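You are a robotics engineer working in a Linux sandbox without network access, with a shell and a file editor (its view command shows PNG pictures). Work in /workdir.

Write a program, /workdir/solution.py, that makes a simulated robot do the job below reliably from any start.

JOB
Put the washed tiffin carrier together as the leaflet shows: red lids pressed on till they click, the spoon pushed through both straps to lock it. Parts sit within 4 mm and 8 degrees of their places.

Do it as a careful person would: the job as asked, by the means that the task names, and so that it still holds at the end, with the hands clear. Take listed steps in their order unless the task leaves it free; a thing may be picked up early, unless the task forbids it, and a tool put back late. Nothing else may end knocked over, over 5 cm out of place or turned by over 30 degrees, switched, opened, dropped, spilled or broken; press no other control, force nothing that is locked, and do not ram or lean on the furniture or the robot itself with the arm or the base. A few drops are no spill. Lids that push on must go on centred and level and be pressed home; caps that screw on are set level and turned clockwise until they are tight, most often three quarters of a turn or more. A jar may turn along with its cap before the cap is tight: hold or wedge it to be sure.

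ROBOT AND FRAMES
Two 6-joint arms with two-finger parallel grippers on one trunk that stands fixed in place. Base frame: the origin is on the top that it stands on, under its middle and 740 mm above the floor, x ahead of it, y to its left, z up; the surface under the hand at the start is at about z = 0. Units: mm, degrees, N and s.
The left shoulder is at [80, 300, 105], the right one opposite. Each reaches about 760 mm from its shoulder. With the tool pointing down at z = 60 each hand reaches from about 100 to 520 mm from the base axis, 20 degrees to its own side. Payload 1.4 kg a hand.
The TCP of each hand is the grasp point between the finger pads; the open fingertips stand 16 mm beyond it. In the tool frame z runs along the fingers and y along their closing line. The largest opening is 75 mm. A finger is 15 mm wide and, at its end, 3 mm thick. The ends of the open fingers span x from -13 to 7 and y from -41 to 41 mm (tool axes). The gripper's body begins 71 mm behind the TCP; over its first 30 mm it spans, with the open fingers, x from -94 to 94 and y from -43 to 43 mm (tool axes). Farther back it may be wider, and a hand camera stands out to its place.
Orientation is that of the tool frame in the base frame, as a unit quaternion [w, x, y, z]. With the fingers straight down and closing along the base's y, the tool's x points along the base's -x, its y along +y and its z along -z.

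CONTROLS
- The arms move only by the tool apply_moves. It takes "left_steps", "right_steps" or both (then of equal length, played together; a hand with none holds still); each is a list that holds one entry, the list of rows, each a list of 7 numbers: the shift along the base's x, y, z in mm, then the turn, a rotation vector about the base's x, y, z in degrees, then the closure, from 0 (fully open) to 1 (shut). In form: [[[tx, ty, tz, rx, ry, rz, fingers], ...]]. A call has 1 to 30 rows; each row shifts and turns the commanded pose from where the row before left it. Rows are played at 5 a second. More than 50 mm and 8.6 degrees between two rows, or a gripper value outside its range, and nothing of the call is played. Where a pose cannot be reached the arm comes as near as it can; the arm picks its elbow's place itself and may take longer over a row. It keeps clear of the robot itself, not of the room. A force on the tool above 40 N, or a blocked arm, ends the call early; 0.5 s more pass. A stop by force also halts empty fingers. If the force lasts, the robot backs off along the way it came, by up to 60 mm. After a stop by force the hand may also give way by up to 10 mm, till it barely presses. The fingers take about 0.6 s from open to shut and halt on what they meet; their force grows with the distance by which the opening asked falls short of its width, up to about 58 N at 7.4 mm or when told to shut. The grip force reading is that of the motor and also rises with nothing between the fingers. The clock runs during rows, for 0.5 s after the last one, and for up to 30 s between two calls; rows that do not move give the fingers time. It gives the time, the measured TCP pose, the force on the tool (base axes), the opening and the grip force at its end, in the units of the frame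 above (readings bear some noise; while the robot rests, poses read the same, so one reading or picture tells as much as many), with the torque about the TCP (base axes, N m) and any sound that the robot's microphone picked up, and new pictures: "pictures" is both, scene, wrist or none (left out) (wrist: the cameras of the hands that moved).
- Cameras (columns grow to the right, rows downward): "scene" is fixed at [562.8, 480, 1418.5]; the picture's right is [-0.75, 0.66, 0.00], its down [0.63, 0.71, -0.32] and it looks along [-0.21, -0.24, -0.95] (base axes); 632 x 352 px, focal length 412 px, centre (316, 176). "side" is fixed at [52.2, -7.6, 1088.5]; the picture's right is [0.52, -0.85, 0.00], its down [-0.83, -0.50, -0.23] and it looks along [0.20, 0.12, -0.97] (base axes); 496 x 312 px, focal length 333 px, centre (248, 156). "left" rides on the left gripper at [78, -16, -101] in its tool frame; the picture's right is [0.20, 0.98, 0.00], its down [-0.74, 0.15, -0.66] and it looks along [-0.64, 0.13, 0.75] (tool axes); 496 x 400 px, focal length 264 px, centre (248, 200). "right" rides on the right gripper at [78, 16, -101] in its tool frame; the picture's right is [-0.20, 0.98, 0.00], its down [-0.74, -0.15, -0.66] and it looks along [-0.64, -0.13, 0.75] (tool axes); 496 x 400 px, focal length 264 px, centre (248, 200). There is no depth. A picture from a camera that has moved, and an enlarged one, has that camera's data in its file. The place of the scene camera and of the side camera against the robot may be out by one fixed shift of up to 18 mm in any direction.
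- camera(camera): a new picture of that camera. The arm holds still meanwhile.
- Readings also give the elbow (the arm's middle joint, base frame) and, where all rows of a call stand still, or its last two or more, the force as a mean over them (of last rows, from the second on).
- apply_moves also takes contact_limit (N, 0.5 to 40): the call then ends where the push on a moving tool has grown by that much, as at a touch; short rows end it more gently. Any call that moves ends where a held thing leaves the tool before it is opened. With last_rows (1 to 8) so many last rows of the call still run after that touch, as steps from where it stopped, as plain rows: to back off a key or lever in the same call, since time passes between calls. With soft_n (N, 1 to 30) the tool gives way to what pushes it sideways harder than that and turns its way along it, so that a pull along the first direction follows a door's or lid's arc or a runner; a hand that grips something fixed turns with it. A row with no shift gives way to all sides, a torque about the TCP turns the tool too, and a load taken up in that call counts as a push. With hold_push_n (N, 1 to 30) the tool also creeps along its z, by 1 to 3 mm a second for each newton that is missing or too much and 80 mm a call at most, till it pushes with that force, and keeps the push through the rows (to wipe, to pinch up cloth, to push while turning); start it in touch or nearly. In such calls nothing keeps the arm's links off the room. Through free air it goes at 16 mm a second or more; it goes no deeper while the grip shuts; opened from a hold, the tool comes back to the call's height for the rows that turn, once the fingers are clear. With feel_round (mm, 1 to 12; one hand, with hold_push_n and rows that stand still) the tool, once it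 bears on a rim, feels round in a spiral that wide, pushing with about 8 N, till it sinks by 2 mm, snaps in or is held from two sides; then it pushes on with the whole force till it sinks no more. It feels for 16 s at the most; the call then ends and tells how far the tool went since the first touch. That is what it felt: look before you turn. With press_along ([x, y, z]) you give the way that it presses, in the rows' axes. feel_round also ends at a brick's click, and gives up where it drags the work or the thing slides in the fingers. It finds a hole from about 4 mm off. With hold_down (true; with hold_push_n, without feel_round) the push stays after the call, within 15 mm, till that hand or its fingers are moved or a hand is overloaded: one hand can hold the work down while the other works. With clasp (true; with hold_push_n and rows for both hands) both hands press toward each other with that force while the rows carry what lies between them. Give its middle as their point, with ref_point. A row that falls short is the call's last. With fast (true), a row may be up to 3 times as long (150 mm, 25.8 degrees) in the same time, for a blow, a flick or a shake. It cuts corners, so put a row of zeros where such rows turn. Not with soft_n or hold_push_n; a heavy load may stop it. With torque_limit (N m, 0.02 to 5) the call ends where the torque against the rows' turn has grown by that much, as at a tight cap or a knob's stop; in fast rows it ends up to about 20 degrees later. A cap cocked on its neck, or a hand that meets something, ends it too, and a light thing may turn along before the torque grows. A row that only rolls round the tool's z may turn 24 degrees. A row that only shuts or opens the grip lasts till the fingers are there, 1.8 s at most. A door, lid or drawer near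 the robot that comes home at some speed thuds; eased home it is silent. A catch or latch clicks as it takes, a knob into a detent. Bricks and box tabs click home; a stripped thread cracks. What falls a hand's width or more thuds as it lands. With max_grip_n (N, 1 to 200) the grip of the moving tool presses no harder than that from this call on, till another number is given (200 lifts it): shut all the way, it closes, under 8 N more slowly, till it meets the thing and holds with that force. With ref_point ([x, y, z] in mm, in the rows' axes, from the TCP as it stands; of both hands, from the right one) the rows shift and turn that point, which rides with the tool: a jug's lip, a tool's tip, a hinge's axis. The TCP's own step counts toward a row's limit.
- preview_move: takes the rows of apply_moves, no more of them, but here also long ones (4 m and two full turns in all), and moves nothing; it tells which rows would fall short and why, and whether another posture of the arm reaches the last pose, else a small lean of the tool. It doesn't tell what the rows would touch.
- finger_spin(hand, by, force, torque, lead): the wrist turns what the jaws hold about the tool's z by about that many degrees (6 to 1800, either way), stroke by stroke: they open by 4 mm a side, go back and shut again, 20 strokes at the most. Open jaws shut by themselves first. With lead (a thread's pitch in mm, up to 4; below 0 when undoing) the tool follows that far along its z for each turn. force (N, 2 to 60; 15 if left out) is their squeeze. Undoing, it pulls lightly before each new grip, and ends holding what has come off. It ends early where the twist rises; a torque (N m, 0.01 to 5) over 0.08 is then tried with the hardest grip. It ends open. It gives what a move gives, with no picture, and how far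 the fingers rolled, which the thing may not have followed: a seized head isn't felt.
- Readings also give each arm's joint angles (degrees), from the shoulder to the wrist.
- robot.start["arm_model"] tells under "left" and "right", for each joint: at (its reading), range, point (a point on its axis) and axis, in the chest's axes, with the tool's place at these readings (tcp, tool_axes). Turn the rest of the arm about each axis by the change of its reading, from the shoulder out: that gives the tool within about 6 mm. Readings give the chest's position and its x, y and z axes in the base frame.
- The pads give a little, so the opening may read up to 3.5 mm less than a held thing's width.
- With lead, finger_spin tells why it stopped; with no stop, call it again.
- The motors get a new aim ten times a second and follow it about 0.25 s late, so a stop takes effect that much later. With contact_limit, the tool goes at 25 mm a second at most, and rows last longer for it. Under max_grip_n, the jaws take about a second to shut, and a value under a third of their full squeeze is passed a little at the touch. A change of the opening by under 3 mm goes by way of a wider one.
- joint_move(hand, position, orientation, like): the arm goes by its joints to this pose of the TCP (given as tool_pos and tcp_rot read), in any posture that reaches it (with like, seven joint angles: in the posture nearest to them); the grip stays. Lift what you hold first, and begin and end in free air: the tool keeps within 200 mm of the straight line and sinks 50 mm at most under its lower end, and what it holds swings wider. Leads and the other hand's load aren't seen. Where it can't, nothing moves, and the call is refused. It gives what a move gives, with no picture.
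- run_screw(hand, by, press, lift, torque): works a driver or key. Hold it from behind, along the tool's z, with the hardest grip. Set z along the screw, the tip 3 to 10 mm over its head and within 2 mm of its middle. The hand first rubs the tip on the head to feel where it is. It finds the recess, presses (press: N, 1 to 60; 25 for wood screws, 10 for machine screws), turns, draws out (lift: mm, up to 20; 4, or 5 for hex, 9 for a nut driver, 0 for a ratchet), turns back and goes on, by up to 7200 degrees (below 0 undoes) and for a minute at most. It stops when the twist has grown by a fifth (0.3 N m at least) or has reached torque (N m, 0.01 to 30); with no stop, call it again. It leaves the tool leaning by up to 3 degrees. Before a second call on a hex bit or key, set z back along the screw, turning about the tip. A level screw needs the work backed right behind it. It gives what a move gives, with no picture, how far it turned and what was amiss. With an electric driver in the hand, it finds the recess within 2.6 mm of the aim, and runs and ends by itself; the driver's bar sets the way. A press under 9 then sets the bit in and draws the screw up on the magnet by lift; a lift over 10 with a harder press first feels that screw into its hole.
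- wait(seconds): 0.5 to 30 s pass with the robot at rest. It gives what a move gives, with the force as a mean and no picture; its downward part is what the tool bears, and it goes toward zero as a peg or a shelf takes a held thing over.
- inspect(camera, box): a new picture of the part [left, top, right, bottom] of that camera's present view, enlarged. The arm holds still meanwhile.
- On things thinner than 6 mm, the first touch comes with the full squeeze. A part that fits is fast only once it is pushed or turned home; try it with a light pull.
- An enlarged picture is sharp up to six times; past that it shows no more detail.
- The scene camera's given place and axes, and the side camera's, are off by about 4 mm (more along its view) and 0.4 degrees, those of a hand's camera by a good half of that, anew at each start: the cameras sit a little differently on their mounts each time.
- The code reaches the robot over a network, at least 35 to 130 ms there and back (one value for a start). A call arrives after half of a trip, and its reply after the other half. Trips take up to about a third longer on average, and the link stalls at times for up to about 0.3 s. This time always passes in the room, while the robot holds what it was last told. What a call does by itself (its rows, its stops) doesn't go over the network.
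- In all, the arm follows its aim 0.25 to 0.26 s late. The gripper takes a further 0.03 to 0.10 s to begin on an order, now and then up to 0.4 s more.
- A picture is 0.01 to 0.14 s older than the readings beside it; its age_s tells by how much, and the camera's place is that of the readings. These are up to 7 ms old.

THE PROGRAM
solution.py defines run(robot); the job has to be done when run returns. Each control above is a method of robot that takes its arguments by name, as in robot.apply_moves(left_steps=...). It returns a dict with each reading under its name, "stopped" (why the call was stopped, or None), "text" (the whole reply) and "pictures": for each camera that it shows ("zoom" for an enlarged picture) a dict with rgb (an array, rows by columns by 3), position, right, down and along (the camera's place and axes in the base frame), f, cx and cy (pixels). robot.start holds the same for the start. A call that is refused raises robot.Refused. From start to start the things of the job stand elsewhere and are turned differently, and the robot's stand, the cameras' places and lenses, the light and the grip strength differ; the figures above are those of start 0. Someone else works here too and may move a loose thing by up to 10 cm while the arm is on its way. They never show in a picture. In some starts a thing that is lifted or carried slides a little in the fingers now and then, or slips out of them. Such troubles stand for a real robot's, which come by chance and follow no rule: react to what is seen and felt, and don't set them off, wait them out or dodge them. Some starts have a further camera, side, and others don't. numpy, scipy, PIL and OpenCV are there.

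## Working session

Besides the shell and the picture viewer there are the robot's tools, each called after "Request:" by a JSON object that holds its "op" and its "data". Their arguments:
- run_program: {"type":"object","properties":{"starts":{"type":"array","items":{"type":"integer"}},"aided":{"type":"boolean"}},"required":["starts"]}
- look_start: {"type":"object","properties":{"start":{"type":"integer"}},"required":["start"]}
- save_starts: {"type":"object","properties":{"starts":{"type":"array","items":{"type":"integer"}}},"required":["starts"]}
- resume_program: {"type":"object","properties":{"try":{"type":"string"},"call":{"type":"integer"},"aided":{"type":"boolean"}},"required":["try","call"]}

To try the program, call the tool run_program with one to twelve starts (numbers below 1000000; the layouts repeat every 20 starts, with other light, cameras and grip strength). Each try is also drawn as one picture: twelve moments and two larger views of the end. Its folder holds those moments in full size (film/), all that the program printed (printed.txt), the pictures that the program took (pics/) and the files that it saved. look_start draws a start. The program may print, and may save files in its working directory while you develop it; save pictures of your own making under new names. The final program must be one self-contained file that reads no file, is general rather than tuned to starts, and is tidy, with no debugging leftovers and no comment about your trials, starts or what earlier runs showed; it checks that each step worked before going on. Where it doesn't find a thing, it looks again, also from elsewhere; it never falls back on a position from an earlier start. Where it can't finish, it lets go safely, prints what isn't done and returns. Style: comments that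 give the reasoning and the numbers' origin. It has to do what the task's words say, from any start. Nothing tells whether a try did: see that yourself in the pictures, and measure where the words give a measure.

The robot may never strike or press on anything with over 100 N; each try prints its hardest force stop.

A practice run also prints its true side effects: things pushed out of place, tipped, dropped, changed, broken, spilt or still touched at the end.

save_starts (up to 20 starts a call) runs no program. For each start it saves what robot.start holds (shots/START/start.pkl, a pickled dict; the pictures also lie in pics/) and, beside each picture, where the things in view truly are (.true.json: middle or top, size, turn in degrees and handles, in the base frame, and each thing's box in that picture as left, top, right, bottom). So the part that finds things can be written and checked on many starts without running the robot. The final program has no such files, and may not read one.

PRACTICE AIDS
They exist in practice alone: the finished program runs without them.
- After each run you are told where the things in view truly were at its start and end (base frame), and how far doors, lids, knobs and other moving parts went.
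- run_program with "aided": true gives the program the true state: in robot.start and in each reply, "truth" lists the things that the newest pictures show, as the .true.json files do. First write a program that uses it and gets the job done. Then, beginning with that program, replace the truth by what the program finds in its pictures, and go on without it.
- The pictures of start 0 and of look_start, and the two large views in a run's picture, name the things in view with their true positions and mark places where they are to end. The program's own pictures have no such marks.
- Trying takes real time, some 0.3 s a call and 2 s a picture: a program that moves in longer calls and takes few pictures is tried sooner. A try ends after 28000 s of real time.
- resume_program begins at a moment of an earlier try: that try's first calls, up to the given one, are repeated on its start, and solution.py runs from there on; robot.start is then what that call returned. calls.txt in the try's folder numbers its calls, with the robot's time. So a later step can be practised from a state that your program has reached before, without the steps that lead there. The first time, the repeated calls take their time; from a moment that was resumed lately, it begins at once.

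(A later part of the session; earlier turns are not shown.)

View /workdir/runs/033_start83/film.png

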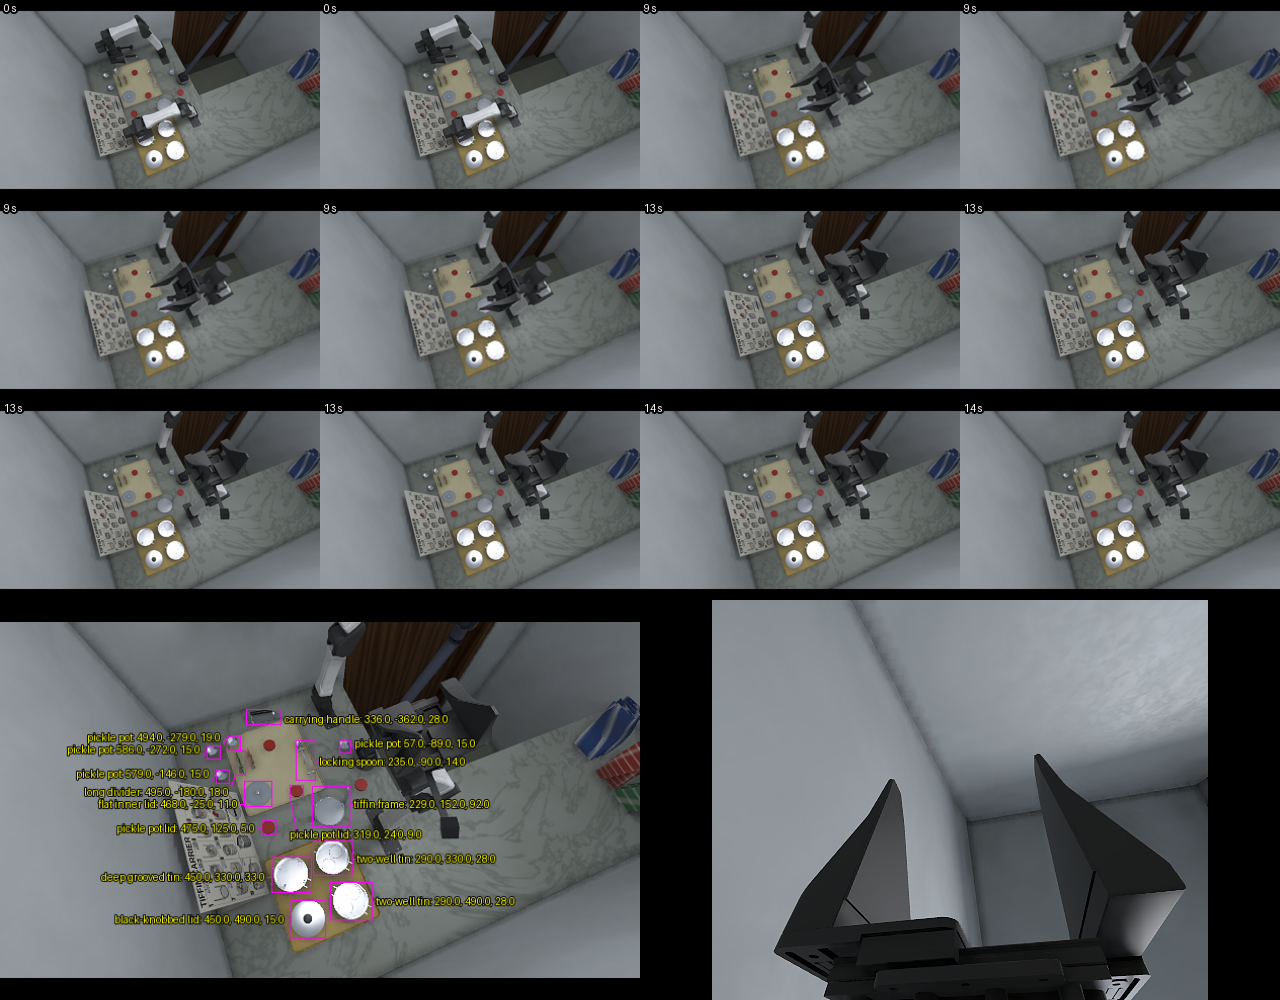

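```bash
cd /workdir; cat mock.py; cat src/d_planning0.py
```

```text
# kinematic mock with perfect vision: python3 mock.py layouts... (V=1 verbose)
from hz import *
import hz, sys, json, time, re
os.chdir('/workdir/tmp/h')
NAMES = {'tiffin frame': FRAME, 'two-well tin': TWO_WELL_TIN, 'pickle pot': POT, 'deep grooved tin': GROOVED_TIN, 'long divider': LONG_DIVIDER, 'short divider': SHORT_DIVIDER, 'flat inner lid': FLAT_LID, 'black-knobbed lid': KNOB_LID, 'carrying handle': HANDLE, 'locking spoon': SPOON, 'pickle pot lid': POT_LID}
def truth(st):
    out = {}
    for f in glob.glob(f'/workdir/shots/{st}/pics/*.true.json'):
        for x in json.load(open(f))['things']: out[(x['name'], tuple(x['centre']))] = x
    return [(NAMES[x['name']], x['centre'], x['yaw'], x['foot_top_z'][0]) for x in out.values()]
class Mock:
    class Refused(Exception): pass
    truth = None
    def __init__(s, n):
        s.start = pickle.load(open(f'/workdir/shots/{n}/start.pkl', 'rb')); s.t = 0; s.pics = 0; s.seat = None; s.T = {}; s.w = {}; s.F = {}
        for a in SIDE:
            w, x, y, z = s.start[f'{a}_tcp_rot']; s.T[a] = pose(s.start[f'{a}_tool_pos'], Rotation.from_quat([x, y, z, w]).as_matrix()); s.w[a] = 75.
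        s.q = {a: joints_for(SIDE[a], s.T[a]) for a in SIDE}
    def reply(s):
        r = dict(stopped=None, time_s=s.t)
        for arm in s.cell.arms:
            a = arm.name; F = np.zeros(3); aim = joints_for(arm.side, s.T[a]); band = np.array([.08, .15, .15, .45, .45, .45]); s.q[a] = np.clip(s.q[a], aim - band, aim + band); T = tool_pose(arm.side, s.q[a])
            if arm.held and s.seat and s.seat.part is arm.held:
                home = s.seat.pose @ s.seat.on_way(s.seat.way, 0); off = (inverse(home) @ T @ arm.held.local)[:3, 3]; d = off @ s.seat.axis
                if d < 0 and norm(off) < 15 and s.seat.kind is not SPOON:
                    T = shifted(T, -d * UP); F = -4 * d * UP
                    if s.seat.clicks: r['heard'] = 'snap'
            x, y, z, w = Rotation.from_matrix(T[:3, :3]).as_quat(); q = joints_for(arm.side, T)
            if not np.isfinite(q).all(): raise RuntimeError('unreachable')
            r.update({f'{a}_tool_pos': T[:3, 3], f'{a}_tcp_rot': [w, x, y, z], f'{a}_joint angles': np.insert(q, 2, 0), f'{a}_grip_width': s.w[a], f'{a}_contact_force': F})
        return r
    def apply_moves(s, **k):
        for arm in s.cell.arms:
            a = arm.name
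            for row in k.get(f'{a}_steps', [[]])[0]:
                if norm(np.array(row[:3])) > 50 or norm(np.array(row[3:6])) > 8.6: raise s.Refused('row too long')
                s.T[a] = pose(s.T[a][:3, 3] + row[:3], rotation(row[3:6]) @ s.T[a][:3, :3]); s.w[a] = 75 * (1 - row[6]); s.t += .2
                if row[6] == 1: s.w[a] = max(s.target.kind.width - 1, 1.5) if not arm.held else max(arm.held.kind.width - 1, 1.5)
        s.t += .6; return s.reply()
    def preview_move(s, **k): return dict(text='every row is in reach')
    def wait(s, seconds): s.t += seconds + .1; return s.reply()
def build(n):
    m = Mock(n); cell = m.cell = Job(Spy(m)); things = truth(n); B = n in (4, 7, 9, 16, 17, 19); sh = np.array((-50, -150, 0)) * B
    lids = [(POT_LID, np.append(np.array(re.findall(r'-?[\d.]+', l.split('[')[2])[:2], float), 0), 0, None) for f in glob.glob(f'/workdir/runs/0*_start{n}/log.txt') + glob.glob(f'/workdir/runs/0*_start{n+20}/log.txt') for l in open(f) if 'found red lid' in l]
    for l in lids:
        if sum(t[0] is POT_LID for t in things) < 4 and all(norm(np.array(t[1][:2]) - l[1][:2]) > 40 for t in things): things.append(l)
    add = lambda kind, parent, T: cell.belief.add(Part(kind, parent, T), *np.zeros(6))
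    cell.trays = [add(YELLOW_TRAY, None, upright(*(370, 410, 0) + sh)), add(CREAM_TRAY, None, upright(*(370, -130 - 20 * (n == 8), 0) + sh))]
    cell.room = Part(ROOM, cell.trays[0], inverse(cell.trays[0].pose) @ upright(*(550, 150, 0) + sh))
    for kind, c, yaw, z in things:
        cell.parts.append(add(kind, None, upright(*c[:2], cell.floor_at(np.array((*c[:2], 0.)))[0] + 10 * (kind is SPOON), yaw)))
        if kind in FIXTURES: cell.parts.append(add(FIXTURES[kind], cell.parts[-1], np.eye(4)))
    while sum(p.kind is POT_LID for p in cell.parts) < 4: cell.parts.append(add(POT_LID, None, min(cell.stands(Part(POT_LID, None, np.eye(4)))[:30], key=lambda p: p[1, 3])))
    cell.everything = cell.trays + cell.parts; cell.belief.covariance *= 1e-3
    def snap(name, box=None):
        m.pics += 1; lens = cell.lenses[name]
        if box is None: return lens
        p = copy.copy(lens); k = lens.width / (box[2] - box[0]); p.f = lens.f * k; p.centre = (lens.centre - box[:2]) * k; return p
    def see(picture, camera, part, *a, **k): return cell.in_view(picture, camera, part) > 0.15
    def pick(arm, part, grip): m.target = part; return Job.pick(cell, arm, part, grip)
    def place(arm, seat):
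        m.seat = seat
        try: return Job.place(cell, arm, seat)
        finally: m.seat = None
    def refind(part): print('   REFIND', part.kind.name); cell.parts = cell.parts
    cell.snap, cell.see, cell.pick, cell.place, cell.refind, cell.survey = snap, see, pick, place, refind, lambda kinds: [cell.rest(a) for a in cell.arms]
    return cell, m
if __name__ == '__main__':
    V = int(os.environ.get('V', 0)); hz.save_state = lambda c: None
    def quiet(*a):
        t = ' '.join(str(round(x, 1) if isinstance(x, float) else x) for x in a)
        if t.startswith(('TROUBLE', 'move', 'watch')) or V and (V > 1 or not t.startswith(('    glide', '   truth', '   width'))): print('  ', t[:170])
    hz.say = quiet
    for n in map(int, sys.argv[1:]):
        t = time.process_time(); STATE['n'] = 0; cell, m = build(n)
        try: cell.assemble(cell.prepare()); r = 'DONE'
        except (Trouble, Missing) as e: r = f'FAILED {e}'
        print(n, r, 'calls', STATE['n'], 'pics', m.pics, 'robot s', round(m.t), 'cpu', round(time.process_time() - t), flush=True)

# ======================================================================================
# Keeping clear: the arm as balls, the room as solids, and ways between them
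# ======================================================================================

FINGERS = {side: finger_shape(side) for side in BOTH}
PALMS = {side: palm_shape(side) for side in BOTH}
# The fingertips go into tight places and are covered finely, the rest more loosely.
FINGER_BALLS = np.vstack([balls_round(solid, slack) for solid, slack in zip(FINGERS[1].solids, (1.6, 3.5, 7.0))])
PALM_BALLS = {side: np.vstack([balls_round(solid, 7.0) for solid in PALMS[side].solids]) for side in BOTH}
MM_PER_DEGREE = np.array([8.0, 8.0, 7.0, 4.5, 3.2, 2.5])  # how far each joint swings the far end of the hand
CLEAR = 30.0  # clearances are worked out up to this
ROOMY = 24.0  # with this much the arm may go at full pace
AMPLE = 8.0  # close to the parts, more clearance than this is no better
HOPELESS = -3.0  # the balls stand out of the hand by 2 to 7 mm, so a slight overlap need not be a touch


def link_rods(side, joints):
    """End points and radii of upper arm, elbow, forearm, wrist link and the motor of joint 5.

    The forearm is set off by 60 mm, and that motor stands out by 100 mm along its axis.
    """
    shoulder, elbow, knuckle, wrist, _ = arm_points(side, joints)
    axis = unit(np.cross(UP, (wrist - arm_foot(side)) * [1, 1, 0]))
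    along, bend = unit(knuckle - elbow), np.radians(ELBOW_STRAIGHT)
    bump = elbow + 60 * (np.sin(bend) * along + np.cos(bend) * np.cross(along, axis))
    motor = wrist + 72 * np.cross(unit(wrist - knuckle), axis)
    return [(shoulder, elbow, 46.0), (elbow, bump, 55.0), (bump, knuckle, 40.0), (knuckle, wrist, 42.0), (wrist, motor, 43.0)]


class Obstacles:
    """Solids in the base frame, sorted out by their bounds before any exact distance is taken."""

    def __init__(self, solids):
        self.solids = list(solids)
        self.low, self.high = np.array([solid.bounds for solid in self.solids]).transpose(1, 0, 2)

    def clearance(self, middles, radii):
        """For each of several sets of balls, the least gap to anything."""
        gaps = np.full(middles.shape[:2], CLEAR)
        reach = radii + CLEAR
        low, high = (middles - reach[:, None]).transpose(2, 0, 1), (middles + reach[:, None]).transpose(2, 0, 1)
        near = ((low.min(axis=2).T[:, None] < self.high) & (high.max(axis=2).T[:, None] > self.low)).all(axis=2)
        for index in np.flatnonzero(near.any(axis=0)):
            sets = np.flatnonzero(near[:, index])
            close = np.ones((len(sets), len(radii)), bool)
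            for axis in range(3):
                close &= (low[axis, sets] < self.high[index, axis]) & (high[axis, sets] > self.low[index, axis])
            which, ball = np.nonzero(close)
            if len(ball):
                gap = self.solids[index].distance(middles[sets[which], ball]) - radii[ball]
                gaps[sets[which], ball] = np.minimum(gaps[sets[which], ball], gap)
        return gaps.min(axis=1)


class Reach:
    """What one arm can do among obstacles, with a given opening and load (balls in the tool's axes).

    Joint angles are meant as the arm reads them; `offsets` and `mount` turn them into the true pose.
    `shunned` are postures in which the arm has met something that the solids don't show.
    """

    def __init__(self, side, offsets, mount, solids, opening, load=None, shunned=()):
        self.side, self.offsets, self.mount, self.shunned = side, offsets, mount, shunned
        self.obstacles, self.keep_out = Obstacles(solids), Obstacles(KEEP_OUT)
        fingers = [FINGER_BALLS * (1, s, 1, 1) + (0, s * opening / 2, 0, 0) for s in BOTH]
        self.balls = np.vstack(fingers + [PALM_BALLS[side]] + ([] if load is None else [load]))
        # The wrist motor is always close to the forearm; what sticks out may swing into the own arm.
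        self.outer = norm(self.balls[:, :3] - (-44, 0, -166)) > 110

    def joints(self, tools):
        return joints_for(self.side, inverse(self.mount) @ tools) - self.offsets

    def tools(self, joints):
        return self.mount @ tool_pose(self.side, joints + self.offsets)

    def room(self, joints):
        return np.minimum(joint_room(joints), joint_room(joints + self.offsets))

    def clearance(self, joints):
        """The least gap (mm) between arm, hand or load and anything else, for a stack of postures."""
        return np.concatenate([self._clearance(joints[k:k + 100]) for k in range(0, len(joints), 100)] + [[]])

    def _clearance(self, joints):
        hand = carry(self.tools(joints), self.balls[:, :3])
        gap = self.obstacles.clearance(hand, self.balls[:, 3])
        rods = link_rods(self.side, joints + self.offsets)
        shares = [np.linspace(0.45, 1, 5), np.array([1.0]), np.linspace(0.15, 1, 7), np.array([1.0]), np.array([0.5, 1.0])]
        links = np.concatenate([a[:, None] + share[:, None] * (b - a)[:, None]
                                for (a, b, _), share in zip(rods, shares)], axis=1)
        radii = np.concatenate([[rod[2]] * len(share) for rod, share in zip(rods, shares)])
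        gap = np.minimum(gap, self.obstacles.clearance(carry(self.mount, links), radii))
        as_read = np.concatenate([carry(tool_pose(self.side, joints), self.balls[::2, :3]), links], axis=1)
        spare = self.keep_out.clearance(as_read, np.append(self.balls[::2, 3], radii) + KEEP_OUT_MARGIN)
        gap = np.minimum(gap, np.maximum(spare, spare / 3))  # a refusal does no harm, so a doubtful posture is worth a try
        outer, sizes = hand[:, self.outer][:, ::3], self.balls[self.outer, 3][::3]
        for (a, b, radius), spare in ((rods[0], 15), (rods[2], -10)):
            own = segment_gap(outer, a[:, None], b[:, None]) - sizes - radius - spare
            gap = np.minimum(gap, own.min(axis=1))
        for posture in self.shunned:
            gap = np.minimum(gap, norm((joints - posture) * MM_PER_DEGREE) / 2.5 - 2)
        # Near joint 1's axis a small step of the wrist would swing the whole arm round.
        return np.minimum(gap, norm((rods[3][1] - arm_foot(self.side))[:, :2]) - 70)

    def ease(self, tools):
        """For rows of tool poses: the least clearance along each row, less a toll near the joints' limits.

        An elbow that is nearly straight has to swing far for a small step, which makes the hand unsteady.
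        Where the hand has met something before, it had better come from quite another side.
        """
        joints = self.joints(tools)
        room, bend = self.room(joints).min(axis=1), joints[..., 2].min(axis=1) - JOINT_LOW[2]
        gaps = np.where(room > 1, 1.5 * AMPLE, -np.inf)
        for k in range(tools.shape[1]):
            alive = gaps > HOPELESS
            gaps[alive] = np.minimum(gaps[alive], self.clearance(joints[alive, k]))
        tolls = np.maximum(3.5 * (4.5 - room), (22 - bend) / 3).clip(0)
        for posture in self.shunned:
            steps = inverse(self.tools(posture)) @ tools[:, 0]
            tolls += AMPLE * (norm(steps[:, :3, 3]) < 70) * np.exp(-(norm(rotation_vector(steps)) / 35) ** 2)
        return np.where(gaps > HOPELESS, gaps - tolls, -np.inf)

    def lead(self, start):
        """Postures that lead out of a tight place, along the straight line of the tool with most room."""
        if self.clearance(start[None])[0] >= ROOMY:
            return [start]
        ways = unit([way for way in itertools.product((-1, 0, 1), (-1, 0, 1), (0, 1)) if any(way)])
        tool = self.tools(start)
        flat = upright(0, 0, 0, yaw_of(tool))[:3, :3]
        joints = self.joints(np.array([[shifted(tool, flat @ way * far) for far in range(10, 170, 10)] for way in ways]))
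        gaps = np.full(joints.shape[:2], -np.inf)
        within = self.room(joints) > 1
        gaps[within] = self.clearance(joints[within])
        least = np.minimum.accumulate(gaps, axis=1)
        worths = np.minimum(least, 12) + np.minimum(gaps, ROOMY + 2) / 2 - np.arange(gaps.shape[1]) / 20
        way, far = np.unravel_index(np.argmax(worths), worths.shape)
        if not np.isfinite(worths[way, far]):
            return [start]
        return [start, *joints[way, far % 7:far + 1:7]]

    def route(self, start, goal):
        """Postures that lead from start to goal in straight joint moves, or None."""
        ends = self.clearance(np.array([start, goal]))
        if self.clearance(np.linspace(start, goal, int(norm((goal - start) * MM_PER_DEGREE) / 10) + 3)).min() >= min(ends.min(), ROOMY) - 1 > 8:
            return [start, goal]
        first, last = self.lead(start), self.lead(goal)
        middle = self.way(first[-1], last[-1], ROOMY) or self.way(first[-1], last[-1], 10.0)
        return middle and first[:-1] + middle + last[-2::-1]

    def way(self, start, goal, margin):
        """Postures that lead from start to goal with a margin, or None.

        Two trees of free moves grow toward each other. Next to its ends, which may lie in tight
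        places, the way needs only as much room as these have.
        """
        ends = np.array([start, goal])
        tight = self.clearance(ends)
        tight = np.minimum(0.8 * tight, tight - 1)

        def free_part(a, b):
            """How much of the move from a to b is free (0 to 1)."""
            shares = np.linspace(0, 1, int(norm((b - a) * MM_PER_DEGREE) / 14) + 2)[1:]
            for first in range(0, len(shares), 24):
                joints = a + shares[first:first + 24, None] * (b - a)
                needed = (tight + 0.1 * norm((joints[:, None] - ends) * MM_PER_DEGREE)).min(axis=1)
                blocked = np.flatnonzero(self.clearance(joints) < np.minimum(needed, margin))
                if len(blocked):
                    return shares[first + blocked[0] - 1] if first + blocked[0] else 0.0
            return 1.0

        def grow(tree, aim):
            branch = min(tree, key=lambda chain: norm((chain[-1] - aim) * MM_PER_DEGREE))
            share = free_part(branch[-1], aim)
            if share > 0:
                tree.append(branch + [branch[-1] + (share if share == 1 else 0.8 * share) * (aim - branch[-1])])
            return share

        rng = np.random.default_rng(0)
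        trees, aim = ([[start]], [[goal]]), goal
        for attempt in range(600):
            first, second = trees[attempt % 2], trees[1 - attempt % 2]
            if grow(first, aim) > 0 and grow(second, first[-1][-1]) == 1:
                chain = trees[0][-1] + trees[1][-1][-2::-1]
                break
            spread = rng.choice([60, 150, 300]) / MM_PER_DEGREE
            aim = second[rng.integers(len(second))][-1] + rng.normal(size=6) * spread
            aim = np.clip(aim, JOINT_LOW + 2 + np.abs(self.offsets), JOINT_HIGH - 2 - np.abs(self.offsets))
        else:
            return None
        for _ in range(12 if len(chain) > 2 else 0):  # cut corners
            (i, j), (u, v) = np.sort(rng.choice(len(chain) - 1, 2, replace=False)), rng.random(2)
            a, b = chain[i] + u * (chain[i + 1] - chain[i]), chain[j] + v * (chain[j + 1] - chain[j])
            if free_part(a, b) == 1:
                chain = chain[:i + 1] + [a, b] + chain[j + 1:]
        short, at = [chain[0]], 0
        while at < len(chain) - 1:
            at = next(k for k in range(len(chain) - 1, at, -1) if k == at + 1 or free_part(chain[at], chain[k]) == 1)
            short.append(chain[at])
        return short
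```

```bash
cd /workdir; sed -n 1,40p src/f_cell.py; sed -n 1,84p src/d_kinds.py; sed -n 100,114p src/d_kinds.py; sed -n 186,217p src/b_shapes1.py
```

```text
# ======================================================================================
# Moving and looking
# ======================================================================================

CLUTTER = 64.0  # a hand on its way stays above this level, in case a thing has been moved unseen
FIT_FLOOR = variances(0.15, 0.15, 0.15, 0.06, 0.06, 0.06)  # the shapes are no truer than this
SEEN = 0.62  # a part counts as seen if this share of its outline lies on edges
IN_VIEW = 0.3  # a picture that shows less of a part's outline can't tell that it has moved
PUSHED = variances(8, 8, 0, 0, 0, 8)  # how far a part may have been pushed along the table unseen


class Cell:
    """The robot and what it believes of the things around it."""

    def __init__(self, robot):
        self.robot, self.belief = robot, Belief()
        self.arms = [Arm(name, self.belief, robot.start) for name in SIDE]
        self.parts, self.trays, self.room, self.stand = [], [], None, stand_solids()
        self.lenses = {name: Picture(data) for name, data in robot.start["pictures"].items()}
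        self.heard, self.hazards = "", []
        for arm in self.arms:
            self.see_fingers(arm, self.lenses[arm.name])

    def other(self, arm):
        return self.arms[arm is self.arms[0]]

    def note(self, reply):
        for arm in self.arms:
            arm.note(reply)
        self.heard += f" {reply.get('heard') or ''}"

    # ---- what is in the way

    def solids(self, without=()):
        """The room and the parts, save those that ride on the given nodes."""
        room = [Placed(solid, thing.pose) for thing in [self.room, *self.trays] if thing for solid in thing.shape.solids]
        parts = [part.solid for part in self.parts if not any(part.rides_on(node) for node in without)]
        return self.stand + room + parts + self.hazards


# ======================================================================================
# The kinds of parts, and the ways to take hold of them
# ======================================================================================

FINGER_END = np.array([(7, 0, 16), (-5, 0, 16)], float)  # the two corners of a fingertip


def pinch(x, y, low, heading, tilt):
    """The tool's pose that has the pads at x, y and the fingers' lowest corner at the level `low`."""
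    turn = hand_turn(heading, tilt)
    pad = carry(turn, (0, 0, 9))
    return shifted(turn, (x - pad[0], y - pad[1], low - carry(turn, FINGER_END)[:, 2].min()))


class Kind:
    """A kind of thing.

    It looks the same after a turn by `period` (0 if it is round), and its edges at the height
    `level` make up its outline from above. `grips` are tool poses in its axes, each with a cost
    (mm of clearance worth giving for it); between the pads it is `width` wide, or `thinnest`.
    """

    def __init__(self, name, shape, period, level=0.0, width=0.0, grips=(), colour=None, thinnest=None):
        self.name, self.shape, self.period, self.level = name, shape, period, level
        self.width, self.thinnest, self.colour = width, thinnest or width, colour
        self.flat = np.ptp(shape.bounds[:, 1]) < 4
        self.turns = np.array([upright(0, 0, 0, yaw) for yaw in range(0, 360, period or 12)])
        self.grips = np.array([grip for grip, _ in grips])
        self.costs = np.array([cost for _, cost in grips])
        self.balls = balls_round(shape, 5.0) if grips else None
        self.height = shape.bounds[1, 2]
        self.radius = norm(shape.points[:, :2]).max(initial=0)
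        points, tangents, labels = shape.edges_seen_from(np.array([1.0, 1.0, 1e5]))
        top, radii = (np.abs(points[:, 2] - level) < 1.3) & (np.abs(tangents[:, 2]) < 0.1), norm(points[:, :2])
        self.circle = top.any() and np.ptp(radii[top]) < 3.5
        if self.circle:
            top &= radii > radii[top].max() - 0.5  # an inner edge may be lost in glare
        self.plan, self.plan_tangents, self.plan_labels = points[top] * (1, 1, 0), tangents[top], labels[top]

    def fills(self, opening):
        """Whether shut fingers that stop at this opening hold the thing; the pads give by up to 3.5 mm."""
        return max(self.thinnest - 4.5, 0.8) < opening < self.width + 4

    def covers(self, points):
        """Which of these points lie above or below the thing."""
        low, high = self.shape.bounds[:, :2]
        return norm(points[:, :2]) < high[1] if self.circle else ((points[:, :2] > low) & (points[:, :2] < high)).all(axis=1)


def round_grips(*lows):
    return [(pinch(0, 0, low, 0, tilt), abs(tilt - 15) / 25 + extra)
            for low, extra in lows for tilt in (-20, -10, 0, 10, 20, 30, 38, 46)]


def lid_grips():
    """In a tray's corner there is room for the fingers only above its rim, which leaves them the lid's top edge."""
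    return round_grips((2.5, 0)) + [(pinch(0, 0, TRAY_RIM - TRAY_FLOOR + 1, 0, tilt), 5) for tilt in (-8, 0, 8)]


def rim_grips(height):
    """Across the wall. A tilted fin lies less far along the curved wall than an upright one."""
    middle = (TIN_RADIUS + TIN_INSIDE) / 2
    return [(pinch(middle * np.cos(np.radians(angle)), middle * np.sin(np.radians(angle)), height - 17, angle + way, tilt),
             abs(tilt - 28) / 10)
            for angle in range(30, 151, 12) for way in (-90, 90) for tilt in (10, 20, 28, 36, 44)]


def strap_grips():
    return [(pinch((STRAP_IN + STRAP_OUT) / 2, 0, 150, heading, tilt), abs(tilt - 30) / 20)
            for heading in (-90, 90) for tilt in (0, 10, 20, 30, 40, 50)]


def divider_grips():
    return [(pinch(x, 0, DIVIDER_HEIGHT - 10, 0, tilt), abs(x) / 20 + abs(tilt - 15) / 25)
            for x in (-30, -26, -22, -18, -10, 0, 12) for tilt in (0, 7, 10, 13, 16, 20, 26, 34, 42)]


def bar_grips():
    """The bar is round, so the hand may also lean round it, which takes the wrist away from a wall."""
    bar = pose((0, 0, 48))
    return [(bar @ pose(turn=(roll, 0, 0)) @ inverse(bar) @ pinch(x, 0, 37, 0, tilt), abs(x) / 10 + abs(tilt - 25) / 25 + abs(roll) / 7)
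            for x, roll in ((-24, 0), (-12, 0), (0, 0), (12, 0), (0, -14), (0, 14)) for tilt in (0, 10, 20, 28, 36, 44, 52)]

FRAME = Kind("frame", frame_shape(), 180, 7.7, STRAP_OUT - STRAP_IN, strap_grips())
TWO_WELL_TIN = Kind("two-well tin", well_tin_shape(), 180, WELL_TIN, 2.6, rim_grips(WELL_TIN))
GROOVED_TIN = Kind("deep tin", deep_tin_shape(), 180, DEEP_TIN, 2.6, rim_grips(DEEP_TIN))
POT = Kind("pot", pot_shape(), 0, POT_HEIGHT, 45, round_grips((POT_HEIGHT - 14, 0), (POT_HEIGHT - 9, 1.5)))
POT_LID = Kind("red lid", pot_lid_shape(), 0, POT_LID_HEIGHT, 52, lid_grips(), RED)
LONG_DIVIDER = Kind("long divider", divider_shape(104, True), 180, DIVIDER_HEIGHT, 3, divider_grips(), GREEN)
SHORT_DIVIDER = Kind("short divider", divider_shape(92, False), 180, DIVIDER_HEIGHT, 3, divider_grips(), ORANGE)
FLAT_LID = Kind("flat lid", lid_shape(55.5, 0, 2, 7.8, 4.5, 12.8, 14), 0, 2, 15.6, round_grips((4.5, 0)))
KNOB_LID = Kind("knobbed lid", lid_shape(60.5, TIN_FOOT, 8, 15.6, 9.4, 19.6, 21), 0, 8, 31.2, round_grips((10.5, 0)))
HANDLE = Kind("handle", handle_shape(), 180, 4, 16, bar_grips())
SPOON = Kind("spoon", spoon_shape(), 360, 1, 27, spoon_grips(), thinnest=9)
HOLDER, RESTS = Kind("holder", holder_shape(), 180), Kind("spoon rests", rests_shape(), 360)
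CREAM_TRAY = Kind("cream tray", tray_shape(165, 190), 180, TRAY_RIM)
YELLOW_TRAY = Kind("yellow tray", tray_shape(165, 170), 180, TRAY_RIM, colour=YELLOW)
ROOM = Kind("room", room_shape(), 360)

# The work corner, from the middle of the leaflet's foot: the leaflet (A3, leaning back by 25
# degrees), the three walls, the table's free edge, and the point midway between the two trays.
# The corner is told from the trays, so the side walls are taken 10 mm nearer than they are.
LEAFLET = np.array([(0, -210, 0), (0, 210, 0), (125, 210, 268), (125, -210, 268)], float)
WALL_AHEAD, WALL_ASIDE, TABLE_EDGE = 200.0, 590.0, -620.0
BETWEEN_TRAYS = np.array([-180.0, -10.0, 0.0])


def room_shape():
    far = 2000
    shape = Shape(Hull(np.vstack([LEAFLET, LEAFLET * (1, 1, 0) + (10, 0, 0)]), -0.15))
    shape.box((-far, far), (-far, far), (-100, 0)).box((WALL_AHEAD, far), (-far, far), (0, far))
    for side in BOTH:
        shape.box((-far, far), (side * WALL_ASIDE, side * far), (0, far))
    return shape


# The robot refuses moves that, by its readings, come within this margin of its pole or the arms' feet.
KEEP_OUT_MARGIN = 16.0
KEEP_OUT = [Rod((0, 0, 60), (-110, 0, 540), 20)] + [
    solid for side in BOTH for solid in (Hull(corners((35, 82), (201 * side, 399 * side), (0, 42))),
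                                         Tube(44, 0, 85, roof=True, at=(60, 300 * side)))]


def stand_solids():
    """The robot's camera pole, which leans back, and the arms' feet, in the base frame."""
    solids = [Tube(52, 0, 40, roof=True), Rod((0, 0, 0), (0, 0, 100), 40), Rod((0, 0, 60), (-110, 0, 540), 28)]
    for side in BOTH:
        solids += [Hull(corners((24, 96), (side * 200, side * 400), (0, 20))),
                   Tube(45, 0, 60, roof=True, at=(60, side * 300))]
    return solids
```

```bash
cd /workdir && wc -l src/*.py
```

```text
   161 src/a_geometry.py
   217 src/b_shapes0.py
   217 src/b_shapes1.py
   231 src/c_vision.py
   114 src/d_kinds.py
    72 src/d_overview.py
   199 src/d_planning0.py
   171 src/d_tracking.py
    87 src/e_arm.py
   296 src/f_cell.py
   220 src/g_finding.py
   620 src/h_handling.py
   156 src/i_job.py
    10 src/j_run.py
    93 src/z_debug.py
  2864 total
```

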